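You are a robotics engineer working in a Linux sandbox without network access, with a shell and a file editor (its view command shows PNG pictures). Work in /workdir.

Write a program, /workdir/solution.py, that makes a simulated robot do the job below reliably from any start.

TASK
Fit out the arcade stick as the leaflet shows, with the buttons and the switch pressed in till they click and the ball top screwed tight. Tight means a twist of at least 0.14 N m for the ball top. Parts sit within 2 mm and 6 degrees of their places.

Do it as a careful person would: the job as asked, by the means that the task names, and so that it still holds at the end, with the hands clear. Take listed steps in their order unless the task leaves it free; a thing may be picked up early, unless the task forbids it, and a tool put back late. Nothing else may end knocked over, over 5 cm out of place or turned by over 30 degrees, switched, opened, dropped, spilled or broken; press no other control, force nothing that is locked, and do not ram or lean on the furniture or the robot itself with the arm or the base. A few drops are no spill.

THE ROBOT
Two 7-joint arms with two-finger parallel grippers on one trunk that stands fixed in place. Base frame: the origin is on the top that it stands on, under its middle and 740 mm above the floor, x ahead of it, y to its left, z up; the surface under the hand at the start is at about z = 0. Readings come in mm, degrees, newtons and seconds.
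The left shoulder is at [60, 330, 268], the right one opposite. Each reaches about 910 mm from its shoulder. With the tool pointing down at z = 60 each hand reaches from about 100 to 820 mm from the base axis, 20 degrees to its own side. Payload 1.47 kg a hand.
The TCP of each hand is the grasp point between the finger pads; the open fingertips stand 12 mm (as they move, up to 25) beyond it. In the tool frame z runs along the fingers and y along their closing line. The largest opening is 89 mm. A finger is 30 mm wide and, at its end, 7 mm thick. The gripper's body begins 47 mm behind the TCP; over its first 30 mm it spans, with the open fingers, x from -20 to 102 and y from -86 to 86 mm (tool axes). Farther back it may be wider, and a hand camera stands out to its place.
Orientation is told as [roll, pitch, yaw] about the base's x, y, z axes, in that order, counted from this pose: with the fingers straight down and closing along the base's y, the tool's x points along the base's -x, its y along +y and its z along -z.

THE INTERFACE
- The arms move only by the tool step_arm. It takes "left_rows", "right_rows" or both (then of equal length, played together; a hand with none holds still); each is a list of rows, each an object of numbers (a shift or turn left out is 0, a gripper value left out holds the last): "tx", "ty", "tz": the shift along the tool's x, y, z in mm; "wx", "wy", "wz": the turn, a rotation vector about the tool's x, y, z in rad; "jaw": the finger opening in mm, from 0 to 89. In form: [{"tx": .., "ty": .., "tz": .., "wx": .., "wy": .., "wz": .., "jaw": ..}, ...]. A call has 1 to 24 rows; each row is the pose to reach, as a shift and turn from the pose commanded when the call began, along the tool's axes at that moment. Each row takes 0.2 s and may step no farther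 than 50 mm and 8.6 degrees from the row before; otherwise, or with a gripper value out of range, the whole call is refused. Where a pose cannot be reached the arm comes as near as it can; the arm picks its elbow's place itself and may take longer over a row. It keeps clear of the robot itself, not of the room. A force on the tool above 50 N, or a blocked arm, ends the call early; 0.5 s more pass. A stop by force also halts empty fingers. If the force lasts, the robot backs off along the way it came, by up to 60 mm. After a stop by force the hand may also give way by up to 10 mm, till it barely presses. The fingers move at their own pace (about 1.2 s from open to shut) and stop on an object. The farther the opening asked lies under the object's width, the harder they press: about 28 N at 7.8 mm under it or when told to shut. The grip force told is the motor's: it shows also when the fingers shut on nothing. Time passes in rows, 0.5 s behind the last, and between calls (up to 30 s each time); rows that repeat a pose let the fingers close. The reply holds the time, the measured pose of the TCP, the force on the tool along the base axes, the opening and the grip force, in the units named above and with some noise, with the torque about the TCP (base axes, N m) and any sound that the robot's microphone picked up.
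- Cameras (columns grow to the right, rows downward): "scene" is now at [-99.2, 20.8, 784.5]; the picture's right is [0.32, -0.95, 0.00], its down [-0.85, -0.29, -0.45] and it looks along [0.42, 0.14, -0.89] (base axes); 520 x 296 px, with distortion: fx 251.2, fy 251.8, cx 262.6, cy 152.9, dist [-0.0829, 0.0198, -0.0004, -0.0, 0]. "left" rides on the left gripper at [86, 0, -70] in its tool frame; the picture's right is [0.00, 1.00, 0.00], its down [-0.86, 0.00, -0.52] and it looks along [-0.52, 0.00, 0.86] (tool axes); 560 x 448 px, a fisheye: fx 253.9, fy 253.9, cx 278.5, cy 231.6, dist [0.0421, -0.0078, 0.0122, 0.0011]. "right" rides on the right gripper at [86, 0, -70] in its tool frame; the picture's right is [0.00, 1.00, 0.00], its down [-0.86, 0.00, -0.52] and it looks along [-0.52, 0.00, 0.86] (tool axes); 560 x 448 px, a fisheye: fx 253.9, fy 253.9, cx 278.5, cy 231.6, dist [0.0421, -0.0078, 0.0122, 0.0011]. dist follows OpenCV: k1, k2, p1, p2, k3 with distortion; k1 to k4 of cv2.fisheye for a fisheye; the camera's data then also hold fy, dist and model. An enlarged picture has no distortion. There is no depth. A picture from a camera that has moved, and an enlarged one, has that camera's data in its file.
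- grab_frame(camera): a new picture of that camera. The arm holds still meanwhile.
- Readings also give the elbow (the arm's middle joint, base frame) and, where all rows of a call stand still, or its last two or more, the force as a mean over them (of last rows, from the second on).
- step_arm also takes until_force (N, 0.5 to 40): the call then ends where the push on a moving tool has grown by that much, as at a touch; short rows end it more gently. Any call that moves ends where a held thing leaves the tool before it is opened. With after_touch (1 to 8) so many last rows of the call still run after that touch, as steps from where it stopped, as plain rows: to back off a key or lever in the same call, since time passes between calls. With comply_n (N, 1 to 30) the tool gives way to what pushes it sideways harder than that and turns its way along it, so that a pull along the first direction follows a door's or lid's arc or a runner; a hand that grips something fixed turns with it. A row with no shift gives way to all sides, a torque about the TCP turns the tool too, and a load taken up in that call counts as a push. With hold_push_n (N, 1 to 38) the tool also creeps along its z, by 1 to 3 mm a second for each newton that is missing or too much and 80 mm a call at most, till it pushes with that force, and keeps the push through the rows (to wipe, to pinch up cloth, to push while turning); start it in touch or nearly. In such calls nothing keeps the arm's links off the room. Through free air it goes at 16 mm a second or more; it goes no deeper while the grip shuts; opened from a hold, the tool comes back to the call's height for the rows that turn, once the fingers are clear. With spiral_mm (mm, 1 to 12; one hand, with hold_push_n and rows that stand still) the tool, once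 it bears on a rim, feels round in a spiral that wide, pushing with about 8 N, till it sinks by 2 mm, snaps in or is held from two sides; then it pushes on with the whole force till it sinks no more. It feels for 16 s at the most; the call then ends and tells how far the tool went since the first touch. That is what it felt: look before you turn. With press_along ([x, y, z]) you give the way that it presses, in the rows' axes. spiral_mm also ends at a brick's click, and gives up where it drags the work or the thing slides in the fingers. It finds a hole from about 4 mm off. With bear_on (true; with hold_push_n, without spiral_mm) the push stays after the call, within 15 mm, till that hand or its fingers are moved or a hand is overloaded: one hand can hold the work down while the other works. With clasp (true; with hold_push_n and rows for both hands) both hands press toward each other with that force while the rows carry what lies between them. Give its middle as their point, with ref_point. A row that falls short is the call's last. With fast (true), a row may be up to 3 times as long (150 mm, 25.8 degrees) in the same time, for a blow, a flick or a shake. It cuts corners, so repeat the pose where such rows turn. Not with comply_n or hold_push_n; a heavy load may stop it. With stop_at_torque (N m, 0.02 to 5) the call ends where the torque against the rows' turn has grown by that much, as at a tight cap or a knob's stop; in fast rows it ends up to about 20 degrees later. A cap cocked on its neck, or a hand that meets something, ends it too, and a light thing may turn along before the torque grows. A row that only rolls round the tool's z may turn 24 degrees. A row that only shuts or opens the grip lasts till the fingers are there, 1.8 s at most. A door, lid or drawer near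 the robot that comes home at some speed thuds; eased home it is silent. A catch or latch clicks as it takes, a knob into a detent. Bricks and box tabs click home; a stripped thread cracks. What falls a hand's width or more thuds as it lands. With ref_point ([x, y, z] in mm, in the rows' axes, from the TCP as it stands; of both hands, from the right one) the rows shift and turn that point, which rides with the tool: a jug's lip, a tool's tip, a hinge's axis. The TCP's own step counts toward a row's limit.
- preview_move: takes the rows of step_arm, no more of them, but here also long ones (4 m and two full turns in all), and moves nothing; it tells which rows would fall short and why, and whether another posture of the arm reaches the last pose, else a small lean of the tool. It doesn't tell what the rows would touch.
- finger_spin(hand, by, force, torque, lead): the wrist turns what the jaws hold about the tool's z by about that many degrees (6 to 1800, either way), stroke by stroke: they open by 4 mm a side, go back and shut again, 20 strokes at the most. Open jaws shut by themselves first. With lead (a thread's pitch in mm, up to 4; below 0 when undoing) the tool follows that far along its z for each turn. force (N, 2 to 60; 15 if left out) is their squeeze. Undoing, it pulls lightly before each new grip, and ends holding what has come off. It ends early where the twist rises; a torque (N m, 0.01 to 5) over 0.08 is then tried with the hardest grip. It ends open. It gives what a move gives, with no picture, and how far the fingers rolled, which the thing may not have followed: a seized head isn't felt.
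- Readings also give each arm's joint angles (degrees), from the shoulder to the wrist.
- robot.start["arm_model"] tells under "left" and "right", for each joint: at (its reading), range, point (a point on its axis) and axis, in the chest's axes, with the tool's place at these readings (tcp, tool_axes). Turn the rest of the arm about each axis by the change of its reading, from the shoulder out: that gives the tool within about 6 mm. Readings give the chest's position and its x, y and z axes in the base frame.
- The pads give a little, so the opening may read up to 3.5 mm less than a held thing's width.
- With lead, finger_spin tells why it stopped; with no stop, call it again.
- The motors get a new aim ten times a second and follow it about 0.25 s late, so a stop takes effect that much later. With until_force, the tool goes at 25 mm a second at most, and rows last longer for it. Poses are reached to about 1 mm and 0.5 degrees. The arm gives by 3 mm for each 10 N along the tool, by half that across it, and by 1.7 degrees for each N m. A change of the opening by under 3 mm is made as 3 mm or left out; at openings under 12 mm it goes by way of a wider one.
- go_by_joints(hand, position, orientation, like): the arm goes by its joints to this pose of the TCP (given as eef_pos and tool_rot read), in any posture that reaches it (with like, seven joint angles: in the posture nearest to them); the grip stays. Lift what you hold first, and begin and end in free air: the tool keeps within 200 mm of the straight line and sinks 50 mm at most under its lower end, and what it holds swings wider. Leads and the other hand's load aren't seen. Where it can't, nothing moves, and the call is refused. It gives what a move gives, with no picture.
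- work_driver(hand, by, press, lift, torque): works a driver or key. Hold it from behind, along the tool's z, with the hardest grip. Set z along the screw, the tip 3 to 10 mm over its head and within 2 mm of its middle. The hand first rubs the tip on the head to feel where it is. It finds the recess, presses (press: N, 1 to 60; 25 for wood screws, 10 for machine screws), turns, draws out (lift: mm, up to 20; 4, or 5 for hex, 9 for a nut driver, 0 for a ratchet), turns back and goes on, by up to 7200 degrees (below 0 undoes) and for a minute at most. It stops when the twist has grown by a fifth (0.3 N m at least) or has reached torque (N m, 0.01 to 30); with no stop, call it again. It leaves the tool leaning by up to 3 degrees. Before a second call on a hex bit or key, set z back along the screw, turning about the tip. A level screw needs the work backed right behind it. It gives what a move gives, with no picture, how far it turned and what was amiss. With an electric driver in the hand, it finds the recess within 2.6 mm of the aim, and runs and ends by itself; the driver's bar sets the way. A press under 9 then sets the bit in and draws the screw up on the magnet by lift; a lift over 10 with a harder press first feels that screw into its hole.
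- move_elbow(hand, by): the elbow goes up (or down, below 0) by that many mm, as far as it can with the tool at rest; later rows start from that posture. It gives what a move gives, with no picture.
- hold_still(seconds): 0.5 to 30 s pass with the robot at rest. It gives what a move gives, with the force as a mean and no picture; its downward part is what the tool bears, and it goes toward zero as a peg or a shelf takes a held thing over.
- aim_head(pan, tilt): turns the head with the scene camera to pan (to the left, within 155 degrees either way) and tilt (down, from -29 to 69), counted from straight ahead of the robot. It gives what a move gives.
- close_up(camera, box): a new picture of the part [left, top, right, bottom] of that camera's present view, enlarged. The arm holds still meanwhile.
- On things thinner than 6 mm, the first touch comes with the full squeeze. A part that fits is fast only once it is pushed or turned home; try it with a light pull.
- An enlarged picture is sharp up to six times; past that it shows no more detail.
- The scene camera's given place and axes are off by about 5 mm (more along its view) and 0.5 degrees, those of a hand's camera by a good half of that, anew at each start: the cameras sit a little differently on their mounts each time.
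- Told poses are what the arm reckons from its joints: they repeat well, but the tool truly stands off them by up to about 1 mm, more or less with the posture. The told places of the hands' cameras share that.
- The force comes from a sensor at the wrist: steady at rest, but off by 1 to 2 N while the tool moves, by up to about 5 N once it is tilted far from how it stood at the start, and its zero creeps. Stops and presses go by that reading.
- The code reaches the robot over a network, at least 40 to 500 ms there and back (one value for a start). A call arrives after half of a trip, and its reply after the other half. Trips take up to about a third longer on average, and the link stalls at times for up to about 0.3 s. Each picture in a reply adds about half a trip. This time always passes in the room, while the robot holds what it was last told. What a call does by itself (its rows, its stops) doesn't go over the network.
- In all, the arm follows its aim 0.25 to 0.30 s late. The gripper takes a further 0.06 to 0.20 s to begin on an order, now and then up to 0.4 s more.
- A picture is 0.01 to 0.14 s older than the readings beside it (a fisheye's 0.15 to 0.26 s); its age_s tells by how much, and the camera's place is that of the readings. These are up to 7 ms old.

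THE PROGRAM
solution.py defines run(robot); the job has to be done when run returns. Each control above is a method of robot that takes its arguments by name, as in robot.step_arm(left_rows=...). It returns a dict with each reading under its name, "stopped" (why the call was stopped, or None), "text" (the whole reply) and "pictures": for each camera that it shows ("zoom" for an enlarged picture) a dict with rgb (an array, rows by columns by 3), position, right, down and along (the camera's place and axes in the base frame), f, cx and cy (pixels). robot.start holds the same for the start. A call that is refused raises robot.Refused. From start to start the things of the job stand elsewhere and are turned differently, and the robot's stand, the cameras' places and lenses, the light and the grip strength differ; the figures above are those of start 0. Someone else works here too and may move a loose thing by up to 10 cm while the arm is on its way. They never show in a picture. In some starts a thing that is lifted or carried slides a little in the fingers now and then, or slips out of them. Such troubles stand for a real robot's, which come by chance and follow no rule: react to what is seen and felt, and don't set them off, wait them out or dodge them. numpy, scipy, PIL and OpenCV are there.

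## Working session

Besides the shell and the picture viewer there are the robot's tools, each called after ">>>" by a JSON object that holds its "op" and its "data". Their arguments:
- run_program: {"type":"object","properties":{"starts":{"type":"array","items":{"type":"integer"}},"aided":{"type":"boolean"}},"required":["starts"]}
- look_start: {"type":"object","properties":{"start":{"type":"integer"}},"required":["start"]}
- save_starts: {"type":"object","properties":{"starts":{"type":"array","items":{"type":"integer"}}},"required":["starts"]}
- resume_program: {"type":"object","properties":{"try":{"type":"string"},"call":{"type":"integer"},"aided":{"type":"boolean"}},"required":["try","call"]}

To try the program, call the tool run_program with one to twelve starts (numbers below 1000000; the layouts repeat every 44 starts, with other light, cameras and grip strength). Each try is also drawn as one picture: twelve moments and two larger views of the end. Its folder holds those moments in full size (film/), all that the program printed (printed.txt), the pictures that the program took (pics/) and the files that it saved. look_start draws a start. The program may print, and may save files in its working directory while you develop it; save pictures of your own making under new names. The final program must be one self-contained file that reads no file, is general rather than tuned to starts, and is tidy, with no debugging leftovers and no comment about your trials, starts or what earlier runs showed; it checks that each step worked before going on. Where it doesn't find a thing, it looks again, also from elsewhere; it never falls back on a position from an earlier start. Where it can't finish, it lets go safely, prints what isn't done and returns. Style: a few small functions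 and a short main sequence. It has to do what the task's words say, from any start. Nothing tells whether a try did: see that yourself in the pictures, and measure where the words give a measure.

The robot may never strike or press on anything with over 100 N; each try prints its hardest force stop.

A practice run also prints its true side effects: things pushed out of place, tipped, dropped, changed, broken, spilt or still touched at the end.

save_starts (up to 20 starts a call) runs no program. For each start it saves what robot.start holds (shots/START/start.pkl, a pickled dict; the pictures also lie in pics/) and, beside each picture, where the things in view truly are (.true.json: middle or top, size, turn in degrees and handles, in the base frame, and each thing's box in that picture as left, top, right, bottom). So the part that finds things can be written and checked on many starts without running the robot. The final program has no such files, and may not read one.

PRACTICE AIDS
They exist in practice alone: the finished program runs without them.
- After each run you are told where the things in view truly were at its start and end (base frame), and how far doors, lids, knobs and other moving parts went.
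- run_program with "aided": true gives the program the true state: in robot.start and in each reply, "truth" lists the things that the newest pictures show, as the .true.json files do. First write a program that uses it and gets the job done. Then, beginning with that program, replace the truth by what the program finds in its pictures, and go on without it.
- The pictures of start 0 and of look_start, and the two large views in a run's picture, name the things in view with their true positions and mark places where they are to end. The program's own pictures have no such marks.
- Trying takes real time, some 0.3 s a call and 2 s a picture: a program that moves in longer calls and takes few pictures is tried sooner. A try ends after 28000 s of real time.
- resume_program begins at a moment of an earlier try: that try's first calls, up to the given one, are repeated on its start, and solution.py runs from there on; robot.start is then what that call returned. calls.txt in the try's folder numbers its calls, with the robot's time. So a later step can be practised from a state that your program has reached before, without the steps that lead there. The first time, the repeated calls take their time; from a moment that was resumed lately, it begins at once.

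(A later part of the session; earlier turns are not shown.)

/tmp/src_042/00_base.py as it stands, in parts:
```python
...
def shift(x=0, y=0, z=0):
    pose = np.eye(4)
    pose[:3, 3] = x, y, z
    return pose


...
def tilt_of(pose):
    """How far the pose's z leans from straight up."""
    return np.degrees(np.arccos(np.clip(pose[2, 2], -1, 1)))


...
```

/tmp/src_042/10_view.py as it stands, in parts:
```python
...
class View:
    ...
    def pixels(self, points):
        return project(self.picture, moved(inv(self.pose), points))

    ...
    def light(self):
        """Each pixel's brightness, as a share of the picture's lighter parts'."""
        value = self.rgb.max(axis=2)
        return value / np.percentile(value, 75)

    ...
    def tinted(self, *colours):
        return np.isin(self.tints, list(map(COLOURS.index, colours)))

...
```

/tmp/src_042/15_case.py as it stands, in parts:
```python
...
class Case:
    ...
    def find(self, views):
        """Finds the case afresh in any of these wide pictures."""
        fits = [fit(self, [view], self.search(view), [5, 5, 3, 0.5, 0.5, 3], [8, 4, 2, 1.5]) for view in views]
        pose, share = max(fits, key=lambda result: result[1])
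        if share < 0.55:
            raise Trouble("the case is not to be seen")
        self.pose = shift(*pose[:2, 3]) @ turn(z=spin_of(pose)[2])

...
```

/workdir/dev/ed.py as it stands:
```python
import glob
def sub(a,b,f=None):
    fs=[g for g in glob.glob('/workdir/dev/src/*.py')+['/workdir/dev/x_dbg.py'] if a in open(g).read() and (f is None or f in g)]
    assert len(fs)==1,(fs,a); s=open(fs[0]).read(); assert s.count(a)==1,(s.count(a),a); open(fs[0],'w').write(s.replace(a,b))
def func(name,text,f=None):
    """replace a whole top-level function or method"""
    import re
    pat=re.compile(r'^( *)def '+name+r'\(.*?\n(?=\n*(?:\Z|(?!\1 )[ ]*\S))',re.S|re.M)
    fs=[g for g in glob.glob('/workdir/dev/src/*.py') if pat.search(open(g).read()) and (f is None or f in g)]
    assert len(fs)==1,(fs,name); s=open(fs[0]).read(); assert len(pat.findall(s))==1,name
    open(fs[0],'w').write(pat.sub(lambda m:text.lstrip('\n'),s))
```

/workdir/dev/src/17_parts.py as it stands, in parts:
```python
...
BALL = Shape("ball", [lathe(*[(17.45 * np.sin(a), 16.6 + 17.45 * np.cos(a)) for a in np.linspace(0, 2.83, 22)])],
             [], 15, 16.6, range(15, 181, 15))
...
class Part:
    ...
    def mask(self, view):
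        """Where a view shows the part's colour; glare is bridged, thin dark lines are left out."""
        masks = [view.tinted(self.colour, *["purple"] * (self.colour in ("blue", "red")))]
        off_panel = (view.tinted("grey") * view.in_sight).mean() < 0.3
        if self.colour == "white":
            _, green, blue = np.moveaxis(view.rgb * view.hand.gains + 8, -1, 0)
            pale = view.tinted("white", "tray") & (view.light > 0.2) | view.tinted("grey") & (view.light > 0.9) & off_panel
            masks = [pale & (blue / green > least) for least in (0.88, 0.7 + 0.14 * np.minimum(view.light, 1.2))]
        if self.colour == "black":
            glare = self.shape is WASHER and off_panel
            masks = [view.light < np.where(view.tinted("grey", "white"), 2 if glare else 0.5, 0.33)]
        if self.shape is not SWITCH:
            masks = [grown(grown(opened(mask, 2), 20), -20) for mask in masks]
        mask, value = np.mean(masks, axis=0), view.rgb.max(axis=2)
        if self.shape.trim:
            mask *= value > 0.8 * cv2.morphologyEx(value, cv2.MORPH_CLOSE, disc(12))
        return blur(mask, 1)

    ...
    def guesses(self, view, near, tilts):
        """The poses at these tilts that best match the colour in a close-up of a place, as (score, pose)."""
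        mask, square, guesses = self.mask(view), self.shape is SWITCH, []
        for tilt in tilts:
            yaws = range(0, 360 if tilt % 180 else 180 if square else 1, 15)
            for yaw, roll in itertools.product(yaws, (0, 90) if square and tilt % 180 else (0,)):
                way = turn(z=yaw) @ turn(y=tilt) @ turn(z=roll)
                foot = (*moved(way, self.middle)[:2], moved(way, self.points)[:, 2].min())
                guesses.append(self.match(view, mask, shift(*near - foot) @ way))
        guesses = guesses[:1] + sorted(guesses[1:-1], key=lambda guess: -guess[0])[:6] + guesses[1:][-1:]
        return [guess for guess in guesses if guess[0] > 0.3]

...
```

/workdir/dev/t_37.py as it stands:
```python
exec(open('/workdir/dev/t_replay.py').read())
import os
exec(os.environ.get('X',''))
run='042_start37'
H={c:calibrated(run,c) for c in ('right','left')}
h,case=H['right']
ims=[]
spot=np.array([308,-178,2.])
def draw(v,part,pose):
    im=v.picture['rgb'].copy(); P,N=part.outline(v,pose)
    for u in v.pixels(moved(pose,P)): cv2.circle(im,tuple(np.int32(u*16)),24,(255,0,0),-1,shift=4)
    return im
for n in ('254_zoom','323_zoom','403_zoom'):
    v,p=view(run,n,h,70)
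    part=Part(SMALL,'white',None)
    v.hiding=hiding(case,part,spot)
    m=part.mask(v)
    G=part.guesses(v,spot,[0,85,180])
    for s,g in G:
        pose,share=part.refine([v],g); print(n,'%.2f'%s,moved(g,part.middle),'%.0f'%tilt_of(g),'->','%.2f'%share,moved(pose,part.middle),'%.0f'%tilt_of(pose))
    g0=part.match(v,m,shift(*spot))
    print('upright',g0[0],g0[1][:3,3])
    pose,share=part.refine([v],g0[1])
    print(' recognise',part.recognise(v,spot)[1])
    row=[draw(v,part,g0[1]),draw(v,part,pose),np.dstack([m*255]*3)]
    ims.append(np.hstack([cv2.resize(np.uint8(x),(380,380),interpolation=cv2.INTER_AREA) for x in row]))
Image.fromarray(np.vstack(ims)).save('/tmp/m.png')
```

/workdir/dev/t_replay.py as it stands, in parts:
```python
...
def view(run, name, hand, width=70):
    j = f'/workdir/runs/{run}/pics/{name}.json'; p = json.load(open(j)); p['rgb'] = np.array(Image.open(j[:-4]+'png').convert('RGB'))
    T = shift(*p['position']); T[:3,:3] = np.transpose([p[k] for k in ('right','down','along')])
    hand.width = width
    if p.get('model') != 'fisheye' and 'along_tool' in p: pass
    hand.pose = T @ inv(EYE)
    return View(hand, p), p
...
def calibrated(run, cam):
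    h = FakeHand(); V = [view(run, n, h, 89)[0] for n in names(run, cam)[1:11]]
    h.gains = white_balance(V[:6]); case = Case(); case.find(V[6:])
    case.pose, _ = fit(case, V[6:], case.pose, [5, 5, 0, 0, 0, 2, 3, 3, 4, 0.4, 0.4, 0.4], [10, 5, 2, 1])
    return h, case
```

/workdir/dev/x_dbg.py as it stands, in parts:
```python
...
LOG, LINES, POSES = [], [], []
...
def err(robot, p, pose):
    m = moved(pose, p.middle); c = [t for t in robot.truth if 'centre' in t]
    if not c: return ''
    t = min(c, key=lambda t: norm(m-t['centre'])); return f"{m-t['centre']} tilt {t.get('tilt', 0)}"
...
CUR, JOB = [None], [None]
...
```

View /tmp/m.png

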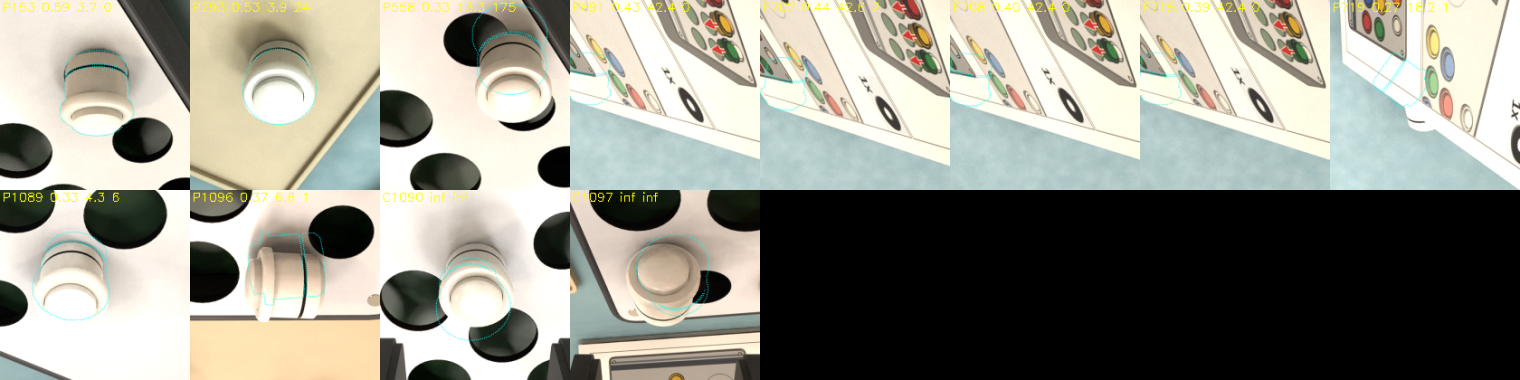

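```bash
cd /workdir; python - <<'E'
exec(open('/workdir/dev/t_replay.py').read())
run='042_start37'
h,case=calibrated(run,'right')
for n in ('254_zoom','323_zoom','403_zoom'):
    v,p=view(run,n,h,70); u=v.pixels(np.array([308,-178,22.])); yy,xx=np.indices(v.light.shape); near=np.hypot(xx-u[0],yy-u[1])<75
    g=v.tinted('grey')&near
    print(n,g.sum(),np.percentile(v.rgb.min(axis=2)[g],[2,10,50,90]))
E
cat dev/src/70_fit.py
```

```text
254_zoom 3829 [234.22 236.82 242.13 246.37]
323_zoom 9132 [245.62 251.07 254.27 254.84]
403_zoom 5185 [233.28 235.32 239.97 244.48]


# ---------------------------------------------------------------- fitting the parts

LEAFLET = [(SWITCH, "purple", SLOT),
           *((SMALL, colour, hole) for colour, hole in zip(("white", "orange", "white"), SMALL_HOLES)),
           *((LARGE, colour, hole) for colour, hole in zip(("blue", "red", "yellow", "green"), FAR_HOLES)),
           *((LARGE, colour, hole) for colour, hole in zip(("yellow", "green", "blue", "red"), NEAR_HOLES)),
           (SLEEVE, "black", SHAFT), (WASHER, "black", SHAFT), (BALL, "red", SHAFT)]
SEATS = {"sleeve": 52.5, "washer": PANEL, "ball": 84.4}
FIRST_TURN = range(20, 201, 20)
TIGHT = 0.2  # N m


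def mouth(job, part, yaw=0):
    """The part's pose as it begins to go into its hole or onto the shaft."""
    return job.case.pose @ shift(*part.place, SHAFT_TOP if part.place == SHAFT else PANEL) @ turn(z=yaw)


def approaches(job, hand):
    """The ways to offer the held part to its place, as (cost, hand, the tool's pose, the part's yaw)."""
    for yaw in range(0, 360, 180 if hand.part.shape is SWITCH else 15):
        tool = mouth(job, hand.part, yaw) @ hand.hold
        if hand.part.shape is BALL and any(hand.solve(tool @ turn(z=angle)) is None for angle in FIRST_TURN):
            continue
        outward = tool[:2, 0] @ (tool - job.case.pose)[:2, 3]
        yield crowding(job.bench, moved(tool, gripper(50)) + (0, 0, 5)) + hand.strain(tool) - outward / 8, hand, tool, yaw


def feed(hand, goal):
    """Lowers the held part to a goal, feeling round for the way where it catches."""
    for _ in range(3):
        hand.move(goal, stride=3, until_force=5)
        if hand.pose[2, 3] < goal[2, 3] + 2:
            return
        hand.step([{}] * 3, hold_push_n=8, spiral_mm=4)
        goal = shift(z=goal[2, 3] - hand.pose[2, 3]) @ hand.pose
    raise Trouble("it does not go in")


def put_in_hole(hand, tool):
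    tips = moved(tool, gripper(round(hand["grip_width"])))[:, 2].min() - PANEL
    feed(hand, shift(z=(3 if hand.part.shape is SWITCH else 9.5) - tips) @ tool)
    let_go(hand)


def put_on_sleeve(hand, tool):
    feed(hand, shift(z=-38) @ tool)
    let_go(hand)


def put_on_washer(hand, tool):
    """Slides the washer round on the sleeve's rim till it drops over it; lightly, or it would tip in the fingers."""
    lightly = dict(hold_push_n=2, comply_n=3, press_along=(-tool[2, :3]).tolist())
    for phase in range(8):
        hand.move(shift(z=-5) @ tool, until_force=5)
        if not hand.move(shift(z=-14) @ tool, stride=0.7, until_force=2):
            spiral = [(r * np.cos(9 * r + phase), r * np.sin(9 * r + phase), 0) for r in np.sqrt(np.arange(24) / 5)]
            hand.step(rows_of(spiral @ tool[:3, :3] * (1 + phase / 14)), **lightly)
            hand.step([{}] * 4, **lightly)
        if hand.pose[2, 3] < tool[2, 3] - 12.5:
            hand.move(shift(z=tool[2, 3] - 30 - hand.pose[2, 3]) @ hand.pose, stride=2, until_force=4)
            return let_go(hand)
    raise Trouble("it does not go over the sleeve")


def put_on_ball(hand, tool):
    """Starts the ball on its thread, and tries it with a light pull."""
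    hand.move(shift(z=-6) @ tool, stride=1, until_force=3)
    hand.step([{}] * 3, hold_push_n=6, spiral_mm=2)
    hand.step([{"wz": np.radians(angle)} for angle in FIRST_TURN], hold_push_n=5)
    if not is_fast(hand):
        raise Trouble("its thread does not take")
    let_go(hand)


def put_in_place(job, hand):
    """Takes the held part over its place, measures both anew, and puts it in or on."""
    part = hand.part
    _, _, yaw = job.first_reached(approaches(job, hand))
    if job.case.follow(hand.look()) > 5:
        job.bench.update()
        _, _, yaw = job.first_reached(approaches(job, hand))
        job.case.follow(hand.look())
    look_at_load(hand)
    if not is_in_line(part, hand.hold):
        raise Trouble("it has turned in the fingers")
    tool = mouth(job, part, yaw) @ hand.hold
    hand.clicked = False
    hand.move(shift(z=30) @ tool)
    if not hand.move(shift(z=6) @ tool, until_force=8):
        raise Trouble("the way to its place is not free")
    check_grip(hand)
    part.offered_by = hand
    part.last_seen = np.r_[mouth(job, part)[:2, 3], SEATS.get(part.shape.name, PANEL)]
    {"sleeve": put_on_sleeve, "washer": put_on_washer, "ball": put_on_ball}.get(part.shape.name, put_in_hole)(hand, tool)


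def touch_down(hand, point, opening):
    """Feels for the top of a part with the fingertips; gives how far over the point it lies."""
    x, y, _ = hand.pose[:3, 0]
    touch = shift(*point) @ turn(z=np.degrees(np.arctan2(-y, -x))) @ shift(z=fingertip(opening)) @ DOWN
    hand.move(shift(z=max(20, hand.pose[2, 3] - touch[2, 3] + 12)) @ touch)
    hand.jaw(opening)
    hand.move(shift(z=-4) @ touch, stride=3, until_force=4)
    return hand.pose[2, 3] - touch[2, 3]


def height_over_seat(job, hand, part):
    """Looks how far above its seat on the shaft a part is; putting it on may have shifted the case."""
    rise(hand)
    hand.jaw(OPEN)
    job.case.follow(hand.look())
    seat = job.case.pose @ shift(*SHAFT, SEATS[part.shape.name])
    view = hand.look(moved(seat, part.middle), 36)
    fits = (part.refine([view], shift(z=height) @ seat, SLIPS[0], hand.pose) for height in (0, 3, 6))
    pose, share = max(fits, key=lambda result: result[1])
    if share < 0.3:
        raise Trouble("it is not on the shaft")
    return pose[2, 3] - seat[2, 3]


def press_home(job, hand, part):
    """Presses a button or the switch till it clicks."""
    if not -3 < touch_down(hand, moved(mouth(job, part), (0, 0, 8)), 0) < 5:
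        raise Trouble("it does not sit in its opening")
    for force in (18, 25, 33):
        if not hand.clicked:
            hand.step([{}] * 6, hold_push_n=force)
    if not hand.clicked:
        raise Trouble("it does not click in")


def screw_tight(job, hand, part):
    """Turns the ball on its thread till it is tight."""
    height = height_over_seat(job, hand, part)
    x, y, _ = hand.pose[:3, 0]
    centre = job.case.pose @ shift(*SHAFT, SEATS["ball"] + height + BALL.waist)
    hand.move(shift(*centre[:3, 3]) @ turn(z=np.degrees(np.arctan2(-y, -x))) @ shift(z=18) @ DOWN, until_force=8)
    for _ in range(8):
        stopped = hand.note(hand.robot.finger_spin(hand=hand.name, by=1800, force=25, torque=TIGHT, lead=1))
        if stopped:
            break
    if "torque" not in str(stopped):
        raise Trouble("it does not get tight")


def fasten(job, part):
    """Makes a part that was put in its place fast there, and checks that it is."""
    hand, part.offered_by = part.offered_by, None
    if part.place != SHAFT:
        press_home(job, hand, part)
    else:
        if part.shape is BALL:
            screw_tight(job, hand, part)
        if part.shape is WASHER:
            touch_down(hand, (*mouth(job, part)[:2, 3], PANEL + 2), 22)
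        if height_over_seat(job, hand, part) > 3:
            raise Trouble("it is not all the way down")
    rise(hand)
    job.case.openings.pop(part.place, None)
    job.bench.update()


def bring_to_place(job, part):
    """Picks the part up and puts it in its place; from a hold that does not allow this, sets it down more upright."""
    hand = pick_up(job, part)
    if part.shape is BALL and is_in_line(part, hand.hold):
        show_ball(job, hand)
    if is_in_line(part, hand.hold):
        put_in_place(job, hand)
    else:
        set_down(job, hand)


def recover(job):
    """Puts down what the hands still hold, and lifts them clear; what slipped is sought right below."""
    for hand in job.hands:
        try:
            if hand.part:
                check_grip(hand)
                set_down(job, hand)
        except (Trouble, job.robot.Refused):
            part, hand.part = hand.part, None
            below = hand.pose[:3, 3] * (1, 1, 0)
            part.last_seen = below + (0, 0, PANEL * job.case.covers(below))
            part.offered_by = hand if norm(below[:2] - mouth(job, part)[:2, 3]) < 15 else None
            if hand["grip_width"] > width_of(part, hand.hold) - SPARE + 3:
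                hand.move(shift(z=-hand.pose[2, 3]) @ hand.pose, until_force=3)
                hand.jaw(hand["grip_width"] + SPARE)
        rise(hand)


def fit_part(job, part):
    for _ in range(16):
        try:
            if not part.offered_by:
                bring_to_place(job, part)
            if part.offered_by:
                return fasten(job, part)
        except (Trouble, job.robot.Refused) as trouble:
            print(f"{part}: {trouble}")
            recover(job)
    raise Trouble("it has failed too often")


def run(robot):
    job, parts = Job(robot), [Part(*entry) for entry in LEAFLET]
    try:
        survey(job)
        while parts:
            fit_part(job, parts[0])
            parts.pop(0)
        for hand in job.hands:
            rise(hand, 200)
            job.park(hand)
        print("The stick is fitted out.")
    except (Trouble, Lost, robot.Refused) as trouble:
        print(f"Stopped, as {trouble}. Not done: {', '.join(map(str, parts))}")
```

```bash
cd /workdir; cat dev/src/60_move.py
```

```text
# ---------------------------------------------------------------- picking up and setting down
# A hold is the tool's pose in the part's frame.

SLANTS = [0, *(side * slant for slant in (15, 30, 35, 45, 60, 75, 90, 105, 125, 150) for side in (1, -1)), 180]
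SPARE = 12
PROBE = np.array([(40, 0, 20), (-40, 0, 20), (0, 0, -40)])


def width_of(part, hold):
    return np.ptp(part.points @ hold[:3, 1])


def clearance(part, hold, way):
    """How far the gripper stays above the part's lowest point, with the part turned this way."""
    cloud = gripper(round(width_of(part, hold)))
    return moved(way @ hold, cloud)[:, 2].min() - moved(way, part.points)[:, 2].min()


def resting_ways(part, hold, least_clearance=1):
    """The ways to set the part down from a hold, the most upright first; from the steepest it topples onto its side."""
    tilts = [min(tilt, 115) for tilt in [0, *part.shape.lying]]
    x, y, _ = hold[:3, 2] if abs(hold[2, 2]) < 0.99 else -hold[:3, 0]
    yaw = -np.degrees(np.arctan2(y, x))
    ways = (turn(y=tilt) @ turn(z=90 * round(yaw / 90) if part.shape is SWITCH else yaw) for tilt in tilts)
    return (way for way in ways if clearance(part, hold, way) > least_clearance or part.shape is WASHER)


def is_in_line(part, hold):
    """Whether the part can go to its place from this hold."""
    return tilt_of(hold) > {"ball": 176, "washer": 120}.get(part.shape.name, 166)


def holds(part):
    """The ways to hold a part, as (cost, hold); it costs most to have to set it down again."""
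    pad_points = [(0, 6), (4, 5)] if part.shape is BALL else [(0, 3.5), (6, 3.5), (9, 2.6), (11.5, 3)]
    pad_points += [(5.5, -0.5)] * (part.shape is SWITCH)
    spins = [turn(z=yaw) for yaw in part.yaws]
    for slant, (aside, inset) in itertools.product(SLANTS, {(side * x, z) for x, z in pad_points for side in (1, -1)}):
        hold = shift(z=part.shape.waist) @ turn(y=slant) @ DOWN
        hold = hold @ shift(aside, 0, inset - fingertip(width_of(part, hold)))
        way = next(resting_ways(part, hold), None)
        if way is not None and (inset > 0 or slant != 0):
            cost = 400 * (slant != 0) + 5 * tilt_of(way) + abs(aside) * (30 if part.shape is BALL and not slant else 4)
            yield from ((cost, spin @ hold) for spin in spins)
    if part.shape.lying and part.shape is not BALL:
        for spin, roll, aside in itertools.product(range(0, 360, 15), (90, -90), (0, 7, -7, 11, -11)):
            endwise = shift(*part.middle) @ turn(z=spin) @ turn(y=90) @ DOWN @ turn(z=roll)
            yield 950 + 4 * abs(aside), endwise @ shift(aside, 0, (2 if abs(aside) > 7 else 3) - fingertip(27))


def holds_as_it_lies(part, pose):
    """Those of the holds that the surface under the part allows. Off its post, only a pad's corner reaches the washer."""
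    if part.shape is WASHER:
        slant, aside = (0, 0) if 8 < pose[2, 3] < 25 or pose[2, 3] > PANEL + 15 else (38, 12)
        hold = shift(z=1) @ turn(y=slant) @ DOWN @ shift(aside, 0, 3.5 - fingertip(38))
        return [(0, turn(z=yaw) @ hold) for yaw in part.yaws]
    return [(cost + 180 - tilt_of(pose @ hold), hold) for cost, hold in holds(part)
            if tilt_of(pose @ hold) > 117 and abs((pose @ hold)[2, 1]) < 0.4 and clearance(part, hold, pose) > 1]


def guises(part, pose):
    """The poses by which a part can be taken, as (cost, pose): the sleeve's ends are alike, and the ball is round."""
    yield 0, pose
    if part.shape is SLEEVE:
        yield 0, pose @ shift(z=31) @ turn(y=180)
    if part.shape is BALL and tilt_of(pose) > 5:
        yield 1500, shift(*moved(pose, part.middle) - part.middle)


def grips(job, part, seen):
    """The ways to take a part as it lies, as (cost, hand, the tool's pose, the part's pose)."""
    place = moved(job.case.pose, (*part.place, 0))
    for base, pose in guises(part, seen):
        for cost, hold in holds_as_it_lies(part, pose):
            tool = pose @ hold
            cost += crowding(job.bench, moved(tool, gripper(round(width_of(part, hold)) + SPARE)), gently=True)
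            cost += blindness(job.bench, shift(z=45) @ tool, moved(pose, part.middle)) / 2
            cost += alike([job.looks[-1][1]], tool[:3, 0]) / 4
            cost += sum(150 for bad in part.bad_grips if norm(moved(bad, PROBE) - moved(tool, PROBE), axis=1).max() < 25)
            for hand in job.hands:
                far = not 200 < norm((place - hand.shoulder)[:2]) < 680
                yield base + cost + hand.strain(tool) + 400 * (far and is_in_line(part, hold)), hand, tool, pose


def check_grip(hand):
    if abs(hand["grip_width"] + 1 - width_of(hand.part, hand.hold)) > 4:
        raise Trouble("it is not in the fingers")


def is_fast(hand):
    """Tries with a light pull whether the held part is fast where it is."""
    start = hand.pose
    hand.move(shift(z=8) @ start, stride=0.7, until_force=9)
    return hand.pose[2, 3] < start[2, 3] + 3


def pick_up(job, part):
    """Finds the part, takes it and lifts it; gives the hand that holds it."""
    first, pose = find(job, part)
    hand, tool, pose = job.first_reached(grips(job, part, part.squared(part.with_bore(first, pose))))
    hold = inv(pose) @ tool
    width = width_of(part, hold)
    part.bad_grips.append(tool)
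    hand.jaw(width + SPARE)
    if not hand.move(shift(z=45) @ tool, until_force=10):
        raise Trouble("the hand does not get there")
    second = hand.look(moved(pose, part.middle), 40, hiding(job.case, part, part.last_seen))
    seen = part.confirm(first, second, pose) if second.shows(second.pixels(moved(pose, part.middle))).all() else pose
    if tilt_of(seen) < 5:
        seen = part.squared(seen)
    hand.move(shift(z=20) @ seen @ hold, until_force=8)
    if part.shape is WASHER:
        hand.move(shift(z=3) @ seen @ hold, until_force=6)
        if not hand.move(seen @ hold, stride=0.7, until_force=2):
            hand.move(shift(z=1) @ hand.pose)
    else:
        hand.move(seen @ hold, until_force=6)
    if norm((hand.pose - seen @ hold)[:3, 3]) > (8 if part.shape is WASHER else 3):
        raise Trouble("the fingers do not get round it")
    hand.jaw(max(width - SPARE, 0))
    hand.part, hand.hold = part, inv(part.with_bore(second, seen)) @ hand.pose
    hand.hold = hand.hold @ shift(y=(hand.load[:, 1].min() + hand.load[:, 1].max()) / 2)
    check_grip(hand)
    if norm((moved(seen, part.middle) - mouth(job, part)[:3, 3])[:2]) < 15 and is_fast(hand):
        let_go(hand)
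        part.offered_by = hand
        raise Trouble("it is in its place already")
    rise(hand)
    check_grip(hand)
    part.bad_grips.pop()
    return hand


def look_at_load(hand):
    """Measures how the part has slid or turned in the fingers, taking the simplest change that fits."""
    check_grip(hand)
    part, expected = hand.part, hand.pose @ inv(hand.hold)
    view = hand.look(moved(expected, part.middle), 32)
    fits = [part.refine([view], shift(z=-slide) @ expected, spread, hand.pose) for spread in SLIPS for slide in (0, 3, 6)]
    best = max(share for _, share in fits)
    if best > 0.4:
        hand.hold = inv(next(pose for pose, share in fits if share > 0.72 * best)) @ hand.pose


def show_ball(job, hand):
    """Holds the ball out for the other hand's camera, to see which way its bore points."""
    def facing(arm, aside, height):
        return shift(330, arm.side * aside, height) @ turn(z=90 * arm.side) @ turn(y=85) @ DOWN

    ball, looker = hand.part, job.other(hand)
    job.bring(hand, facing(hand, 60, 380))
    travel(looker, job.bench, facing(looker, 90, 330))
    looker.jaw(OPEN)
    check_grip(hand)
    expected = hand.pose @ inv(hand.hold)
    view = looker.look(moved(expected, ball.middle), 36)
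    pose, _ = ball.refine([view], ball.match(view, ball.mask(view), expected)[1])
    turned = ball.with_bore(view, pose)
    if turned is pose:
        raise Trouble("its bore is not to be seen")
    if turned[:3, 2] @ pose[:3, 2] < np.cos(np.radians(5)):
        hand.hold = inv(turned) @ pose @ hand.hold


def let_go(hand):
    hand.jaw(width_of(hand.part, hand.hold) + SPARE)
    hand.part = None


def free_spots(job, part, way):
    """Level places with room round them, as (cost, point)."""
    room = CELL * cv2.distanceTransform(np.uint8(job.bench.heights == 0), cv2.DIST_L2, 3)
    for spot, free in zip(CELLS[::12, ::12].reshape(-1, 3), room[::12, ::12].ravel()):
        if free > 30 and spot[0] > 130 and abs(spot[1]) < 480:
            yield 2 * max(0, 70 - free) + norm(spot[:2] - job.case.pose[:2, 3]) / 3, spot
    if part.shape is SWITCH or tilt_of(way) < 5 and part.colour != "white" and part.shape.name not in ("ball", "washer"):
        yield from ((180, spot) for spot in moved(job.case.pose, [(-55, 45, PANEL), (50, 50, PANEL)]))


def landings(job, hand):
    """The ways to set the held part down, as (cost, hand, the tool's pose, the part's pose, the next grip)."""
    part = hand.part
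    place = moved(job.case.pose, (*part.place, 0))
    fitter = min(job.hands, key=lambda hand: abs(norm((place - hand.shoulder)[:2]) - 420))
    cloud = gripper(round(width_of(part, hand.hold)) + SPARE)
    for way in itertools.islice(resting_ways(part, hand.hold, -2), 2):
        way = shift(*-moved(way, part.middle)[:2], -moved(way, part.points)[:, 2].min()) @ way
        _, next_hold = min(holds_as_it_lies(part, way), key=lambda entry: entry[0] + 30 * (way @ entry[1])[2, 0] ** 3)
        for base, spot in free_spots(job, part, way):
            distances = [norm((spot - arm.shoulder)[:2]) for arm in (hand, fitter)]
            if min(distances) < 230 or max(distances) > 660 or norm((spot - part.last_seen)[:2]) < 50:
                continue
            for yaw in range(0, 360, 30):
                pose = shift(*spot) @ turn(z=yaw) @ way
                tool, retake = pose @ hand.hold, pose @ next_hold
                cost = base + 5 * tilt_of(way) + crowding(job.bench, moved(tool, cloud)) + hand.strain(tool)
                if tilt_of(way) > 10:
                    cost += min(2 * crowding(job.bench, moved(retake, cloud)), 500)
                yield cost + fitter.strain(retake), hand, tool, pose, retake


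def best_landings(job, hand):
    """The cheapest landings, of those from which the part can be taken again."""
    choices = sorted(landings(job, hand), key=lambda choice: choice[0])
    sound = (choice[:4] for choice in choices[:1500]
             if any(reaches(arm, job.bench, choice[4]) for arm in job.hands) and reaches(hand, job.bench, choice[2]))
    return itertools.islice(sound, 8)


def set_down(job, hand):
    """Puts the held part on a free spot, as upright as the hold allows."""
    part = hand.part
    part.offered_by = None
    for _ in range(3):
        _, tool, pose = job.first_reached(best_landings(job, hand))
        check_grip(hand)
        if hand.move(shift(z=6) @ tool, until_force=5):
            hand.move(shift(z=-8) @ tool, stride=1, until_force=2.5)
        if hand.pose[2, 3] < tool[2, 3] + 10:
            let_go(hand)
            part.last_seen = np.r_[moved(pose, part.middle)[:2], moved(pose, part.points)[:, 2].min()]
            return rise(hand)
        job.bench.block(pose[:3, 3])
    raise Trouble("there is no room to set it down")
```

```bash
cd /workdir; python - <<'E'
import sys; sys.path.insert(0,'/workdir/dev')
from ed import *
sub('''            pale = view.tinted("white", "tray") & (view.light > 0.2) | view.tinted("grey") & (view.light > 0.9) & off_panel
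''','''            glare = view.tinted("grey") & (view.rgb.min(axis=2) > 220) & off_panel
            pale = view.tinted("white", "tray") & (view.light > 0.2) | glare
''')
E
dev/build.sh; python dev/t_37.py | grep -E "recognise"; cat dev/build.sh; cat dev/x_ids.py dev/x_cfg.py; cat dev/x_dbg.py; python dev/t_eval.py white;  AUG=1.2,0.9 python dev/t_eval.py white
```

```text
1447 solution.py
 recognise 0.9303195012399083
 recognise 0.9189910325371041
 recognise 0.959754599172959
#!/bin/bash
# build.sh [extra files]: library + extras -> solution.py
cd /workdir; cat dev/src/*.py "$@" > solution.py; python -m py_compile solution.py && wc -l solution.py

IDS = {-80629: 0, -262628: 1, -376612: 2, -508538: 3, -117443: 4, -128590: 5, -5578: 6, -172606: 7, 77069: 8, -164634: 9, -302612: 10, -154573: 11, -119630: 12, -206572: 13, -268542: 14, -657610: 15, -436538: 16, -178565: 17, -431539: 18, -269491: 19}

class _All(dict):
    def __contains__(s, k): return True
    def __missing__(s, k): return [12, 13, 14]
CFG = _All()
BUDGET = 600
DROP, SEED = (0, 1), 1


import pickle, time, traceback
LOG, LINES, POSES = [], [], []
np.set_printoptions(precision=1, suppress=True, linewidth=170)
def say(*a): LINES.append(' '.join(map(str, a)))
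def wrap(owner, name, after=None, before=None):
    space = owner if isinstance(owner, dict) else None
    f = space[name] if space else getattr(owner, name)
    def g(*a, **k):
        if before: before(*a, **k)
        try: r = f(*a, **k)
        except Trouble as e:
            if not hasattr(e, 'said'): e.said = say('  !', JOB[0].hands[0].robot.n, name, str(e)[:160])
            raise
        if after: after(r, *a, **k)
        return r
    if space: space[name] = g
    else: setattr(owner, name, g)
def mark(p, pose, tag): POSES.append((len(LOG)-1, p.shape.name, p.colour, pose, tag))
def err(robot, p, pose):
    m = moved(pose, p.middle); c = [t for t in robot.truth if 'centre' in t]
    if not c: return ''
    t = min(c, key=lambda t: norm(m-t['centre'])); return f"{m-t['centre']} tilt {t.get('tilt', 0)}"
def pp(T): return f'{T[:3,3]} t{tilt_of(T):.1f}'
class Spy:
    def __init__(s, robot): s.r, s.start, s.Refused, s.n, s.truth = robot, robot.start, robot.Refused, 0, []
    def __getattr__(s, name):
        def call(**k):
            s.n += 1
            if s.n > BUDGET: raise KeyboardInterrupt
            r = getattr(s.r, name)(**k)
            s.truth = r.get('truth') or s.truth
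            if name in ('step_arm', 'finger_spin', 'go_by_joints'):
                h = k.get('hand') or ('left' if 'left_rows' in k else 'right')
                o = {a: b for a, b in k.items() if a not in ('left_rows', 'right_rows', 'hand', 'position', 'orientation', 'like')}
                if o or r['stopped'] or r.get('heard'):
                    say('   ', s.n, name[:4], o, np.array(r[h+'_eef_pos']), 'F', np.array(r[h+'_contact_force']), 'w', r[h+'_grip_width'], (r['stopped'] or '')[:60], r.get('heard') or '')
                if name == 'finger_spin': say('     ', r['text'].split('head pan')[-1].replace('\n', ' ')[:400])
                if 'like' in k and np.abs(np.subtract(k['like'], r[h+'_joint angles'])).max() > 20: say('    posture', s.n, np.array(k['like']), r[h+'_joint angles'])
            return r
        return call
G = globals()
def _look(v, h, *a, **k):
    LOG.append((('call', h.robot.n), h.name, v.picture, h.pose, h['grip_width'], dict(mount=h.mount, gains=h.gains, hold=h.hold if h.part else None, part=str(CUR[0]), truth=h.robot.truth, case=JOB[0].case.pose, open=list(JOB[0].case.openings))))
CUR, JOB = [None], [None]
wrap(Hand, 'look', _look)
wrap(Job, '__init__', lambda r, j, *a: JOB.__setitem__(0, j))
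_swing, DROPS, RNG = Hand.swing, {}, [None]
def swing(h, joints, pose=None):
    j0 = np.array(h['joint angles'])
    if h.part and DROP[0] and len(DROPS.setdefault(id(h.part), [])) < DROP[1] and RNG[0].random() < DROP[0]:
        DROPS[id(h.part)].append(1)
        try: _swing(h, j0+(joints-j0)*RNG[0].uniform(0.2, 1))
        except NoWay: pass
        say('  ! DROP', h.robot.n, h.pose[:3,3])
        h.step([{'jaw': h['grip_width']+14, 'tx': RNG[0].uniform(-9, 9)}]*2); h.step([{'jaw': max(0, h['grip_width']-26)}]*2)
        raise Trouble('it slipped out of the fingers')
    try: return _swing(h, joints, pose)
    except Trouble as e:
        say('  ~ swing', h.robot.n, h.name, str(e)[:15], np.round(j0), '->', np.round(joints), h.forward(joints)[0][:3,3]); raise
Hand.swing = swing
wrap(G, 'fit_part', before=lambda j, p: (CUR.__setitem__(0, p), say(f'== {p} call {j.hands[0].robot.n} t={max(h.reading["t"] for h in j.hands):.0f}')))
wrap(G, 'survey', lambda r, j: say('survey', j.hands[0].robot.n, pp(j.case.pose)))
wrap(G, 'inspect', lambda r, j, p, s, m: say('  inspect', j.hands[0].robot.n, s, r and r[0].hand.name+' '+pp(r[1])))
wrap(Part, 'recognise', lambda r, p, *a: (say('   merit', p, f'{r[1]:.2f}'), mark(p, r[0], 'rec %.2f' % r[1])))
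wrap(Part, 'confirm', lambda r, p, a, b, q: (say('  confirm', b.hand.robot.n, pp(r), 'moved', (r-q)[:3,3], 'err', err(b.hand.robot, p, r)), mark(p, r, 'conf')))
wrap(G, 'pick_up', lambda h, j, p: setattr(p, 'picks', getattr(p, 'picks', 0)+1) or say('  picked', h.robot.n, h.name, 'hold', pp(h.hold), 'lean %.0f' % (180-tilt_of(h.pose)), 'w', h['grip_width']))
_before = [None]
wrap(G, 'look_at_load', lambda r, h: (say('  load', h.robot.n, 'foot moved', (inv(h.hold)-inv(_before[0]))[:3,3], 'turn', spin_of(inv(h.hold)@_before[0]), 'err', err(h.robot, h.part, h.pose@inv(h.hold))), mark(h.part, h.pose@inv(h.hold), 'load')), lambda h: _before.__setitem__(0, h.hold))
wrap(Case, 'follow', lambda r, c, v: say('  case', c.pose[:2,3], f'{spin_of(c.pose)[2]:.2f} moved {r:.1f}'))
for _n in ('set_down', 'bring_to_place', 'fasten'): wrap(G, _n)
SHARES = []
wrap(Part, 'refine', lambda r, *a: SHARES.append(r))
wrap(G, 'height_over_seat', lambda r, j, h, p: (say('  seat', h.robot.n, '%.1f' % r, 'shares', ['%.2f' % s for _, s in SHARES[-3:]]), mark(p, max(SHARES[-3:], key=lambda e: e[1])[0], 'seat')))
wrap(G, 'show_ball', lambda r, j, h: say('  shown', h.robot.n, pp(h.hold)))
wrap(Part, 'with_bore', lambda r, p, v, q: p.shape is BALL and (say('  bore', None if r is q else '%.1f off' % np.degrees(np.arccos(min(1, r[:3,2]@q[:3,2]))), 'tilt %.0f' % tilt_of(r), err(v.hand.robot, p, r)), mark(p, r, 'bore')))
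wrap(G, 'touch_down', lambda r, *a: say('  touch %.1f' % r))
wrap(Hand, 'move', lambda r, h, pose, *a, **k: r or h.reading['stopped'] or say('  ! short', h.robot.n, h.name, pose[:3,3], h.pose[:3,3]))
_run, T0 = run, time.time()
def finish(robot, t0):
    say('calls', robot.n, 'cpu %.0f' % (time.process_time()-t0), 'wall %.0f' % (time.time()-T0))
    open('log.txt', 'w').write('\n'.join(LINES)+'\n')
    pickle.dump((LOG, dict(robot.start), POSES), open('views.pkl', 'wb'))
def run(robot):
    robot, t0 = Spy(robot), time.process_time()
    n = IDS.get(round(robot.start['left_eef_pos'][0])+1000*round(robot.start['right_eef_pos'][1]))
    RNG[0] = np.random.default_rng(int(robot.start['pictures']['left']['rgb'].sum())+SEED)
    if n in CFG:
        fp = G['fit_part']; keys = [(LEAFLET[i][0].name, LEAFLET[i][2]) for i in CFG[n]]
        G['fit_part'] = lambda j, p: fp(j, p) if (p.shape.name, p.place) in keys else True
    if DROP[0]:
        fp2 = G['fit_part']
        def fit2(j, p):
            try: fp2(j, p)
            except (Trouble, Lost) as e: say('  ! GAVE UP', robot.n, e)
        G['fit_part'] = fit2
        G['print'] = lambda *a: None if ':' in str(a[0])[:28] and 'Traceback' not in str(a[0]) else __import__('builtins').print(*a)
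    try: _run(robot)
    except KeyboardInterrupt: print('budget')
    except Exception: print(traceback.format_exc()[-1500:])
    finish(robot, t0)
('small button', True) pos 123 bad 6 merit [0.83 0.96 0.99] err [1.78 3.86] [0.64 1.11] | neg 17 [0.17 0.2  0.23 0.34] | conf 58 bad 1 [0.94 1.45] [0.56 1.3 ] t 0.9
('small button', True) pos 123 bad 9 merit [0.82 0.96 0.98] err [1.81 3.77] [0.61 1.16] | neg 17 [0.2  0.26 0.31 0.35] | conf 58 bad 1 [0.94 1.46] [0.53 1.27] t 0.9
```

```bash
cd /workdir; python dev/t_eval.py white '03[1-9]_start14|022_start0|024_start11'
```

```text
('small button', True) pos 29 bad 0 merit [0.93 0.98 0.99] err [1.76 2.64] [0.71 0.95] | neg 2 [0 0] | conf 19 bad 0 [0.96 1.23] [0.61 1.02] t 1.0
```

View /tmp/m.png

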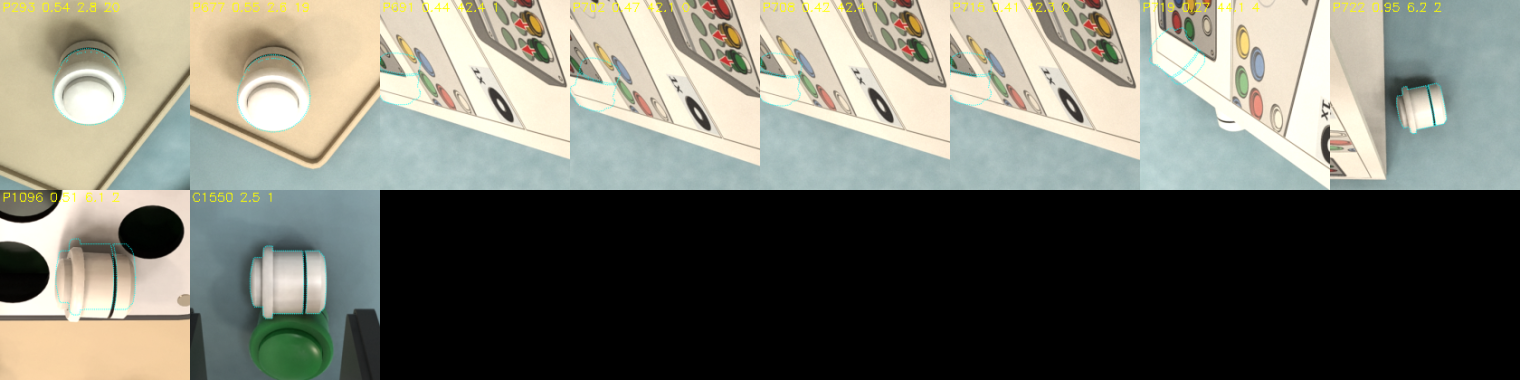

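```bash
cd /workdir; python - <<'E'
import sys; sys.path.insert(0,'/workdir/dev')
from ed import *
sub('''        guesses = guesses[:1] + sorted(guesses[1:-1], key=lambda guess: -guess[0])[:6] + guesses[1:][-1:]
''','''        score, first = guesses[0]
        nudged = [(score - 0.04, shift(x, y) @ first) for x, y in ((3, 0), (-3, 0), (0, 3), (0, -3))]
        guesses = guesses[:1] + nudged + sorted(guesses[1:-1], key=lambda guess: -guess[0])[:6] + guesses[1:][-1:]
''')
E
dev/build.sh; python dev/t_37.py | grep -E "recognise"; python dev/t_eval.py white;  AUG=1.2,0.9 python dev/t_eval.py white; python dev/t_eval.py small,large,switch,sleeve,washer,ball '03[1-9]_start(1[0-8])$'
```

```text
1449 solution.py
 recognise 0.9621037105075144
 recognise 0.9434570567585778
 recognise 0.959754599172959
('small button', True) pos 123 bad 6 merit [0.83 0.96 0.99] err [1.78 3.86] [0.68 1.12] | neg 17 [0.17 0.2  0.23 0.4 ] | conf 58 bad 1 [0.94 1.45] [0.56 1.3 ] t 1.4
('small button', True) pos 123 bad 7 merit [0.82 0.96 0.98] err [1.78 3.77] [0.6  1.15] | neg 17 [0.2  0.26 0.31 0.35] | conf 58 bad 1 [0.94 1.46] [0.53 1.27] t 1.1
('ball', False) pos 26 bad 0 merit [0.93 0.99 1.  ] err [1.29 2.6 ] [0. 0.] | neg 39 [0.99 1.   1.   1.  ] | conf 26 bad 1 [0.75 1.12] [0. 0.] t 0.2
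('large button', False) pos 114 bad 4 merit [0.84 0.93 0.98] err [0.95 2.05] [0.47 2.29] | neg 25 [0.84 0.85 0.85 0.89] | conf 88 bad 0 [0.73 1.19] [0.52 1.41] t 0.8
('sleeve', False) pos 33 bad 10 merit [0.61 0.96 0.99] err [1.98 5.92] [1.44 7.71] | neg 3 [0.   0.47 0.76] | conf 20 bad 1 [0.59 1.12] [0.32 1.26] t 0.6
('small button', False) pos 27 bad 0 merit [0.78 0.91 0.96] err [1.5  3.45] [2.58 5.06] | neg 2 [0 0] | conf 13 bad 1 [0.69 1.22] [0.61 2.14] t 0.8
('small button', True) pos 36 bad 0 merit [0.92 0.97 0.99] err [1.67 3.31] [0.58 1.41] | neg 4 [0.   0.02 0.07 0.2 ] | conf 19 bad 0 [0.74 1.47] [0.76 1.6 ] t 1.1
('switch', False) pos 33 bad 1 merit [0.7  0.81 0.9 ] err [2.25 3.82] [0.86 2.02] | neg 5 [0.   0.24 0.29 0.31] | conf 14 bad 2 [0.75 2.43] [1.07 1.86] t 1.4
('washer', False) pos 49 bad 9 merit [0.64 0.82 0.99] err [1.99 5.53] [1.49 5.86] | neg 7 [0.39 0.9  0.98 1.  ] | conf 14 bad 0 [0.89 1.54] [0.83 2.73] t 0.3
```

```bash
cd /workdir; cat > dev/x_find.py <<'E'

def _only_find(job, part):
    CUR[0] = part; n0 = job.hands[0].robot.n; k0 = len(LINES)
    try:
        view, pose = find(job, part)
    except Lost:
        print('LOST', part); return
    merits = [l.split()[-1] for l in LINES[k0:] if 'merit' in l and str(part) in l]
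    e = err(job.hands[0].robot, part, pose)
    if len(merits) > 1 or float(merits[-1]) < 0.8: print(part, merits, e, 't%.0f' % tilt_of(pose))
    else: OK.append(merits[-1])
    if part.shape is BALL: print('ok', *OK)
OK = []
fit_part = _only_find
class _None(dict):
    def __contains__(s, k): return False
CFG = _None()
E
dev/build.sh dev/x_ids.py dev/x_cfg.py dev/x_dbg.py dev/x_find.py; python -c "print([(n,n%44) for n in (37,1013,1021,1027,1033,1037,1042,1045,1049,2025,2031,2040)])"
```

```text
1577 solution.py
[(37, 37), (1013, 1), (1021, 9), (1027, 15), (1033, 21), (1037, 25), (1042, 30), (1045, 33), (1049, 37), (2025, 1), (2031, 7), (2040, 16)]
```

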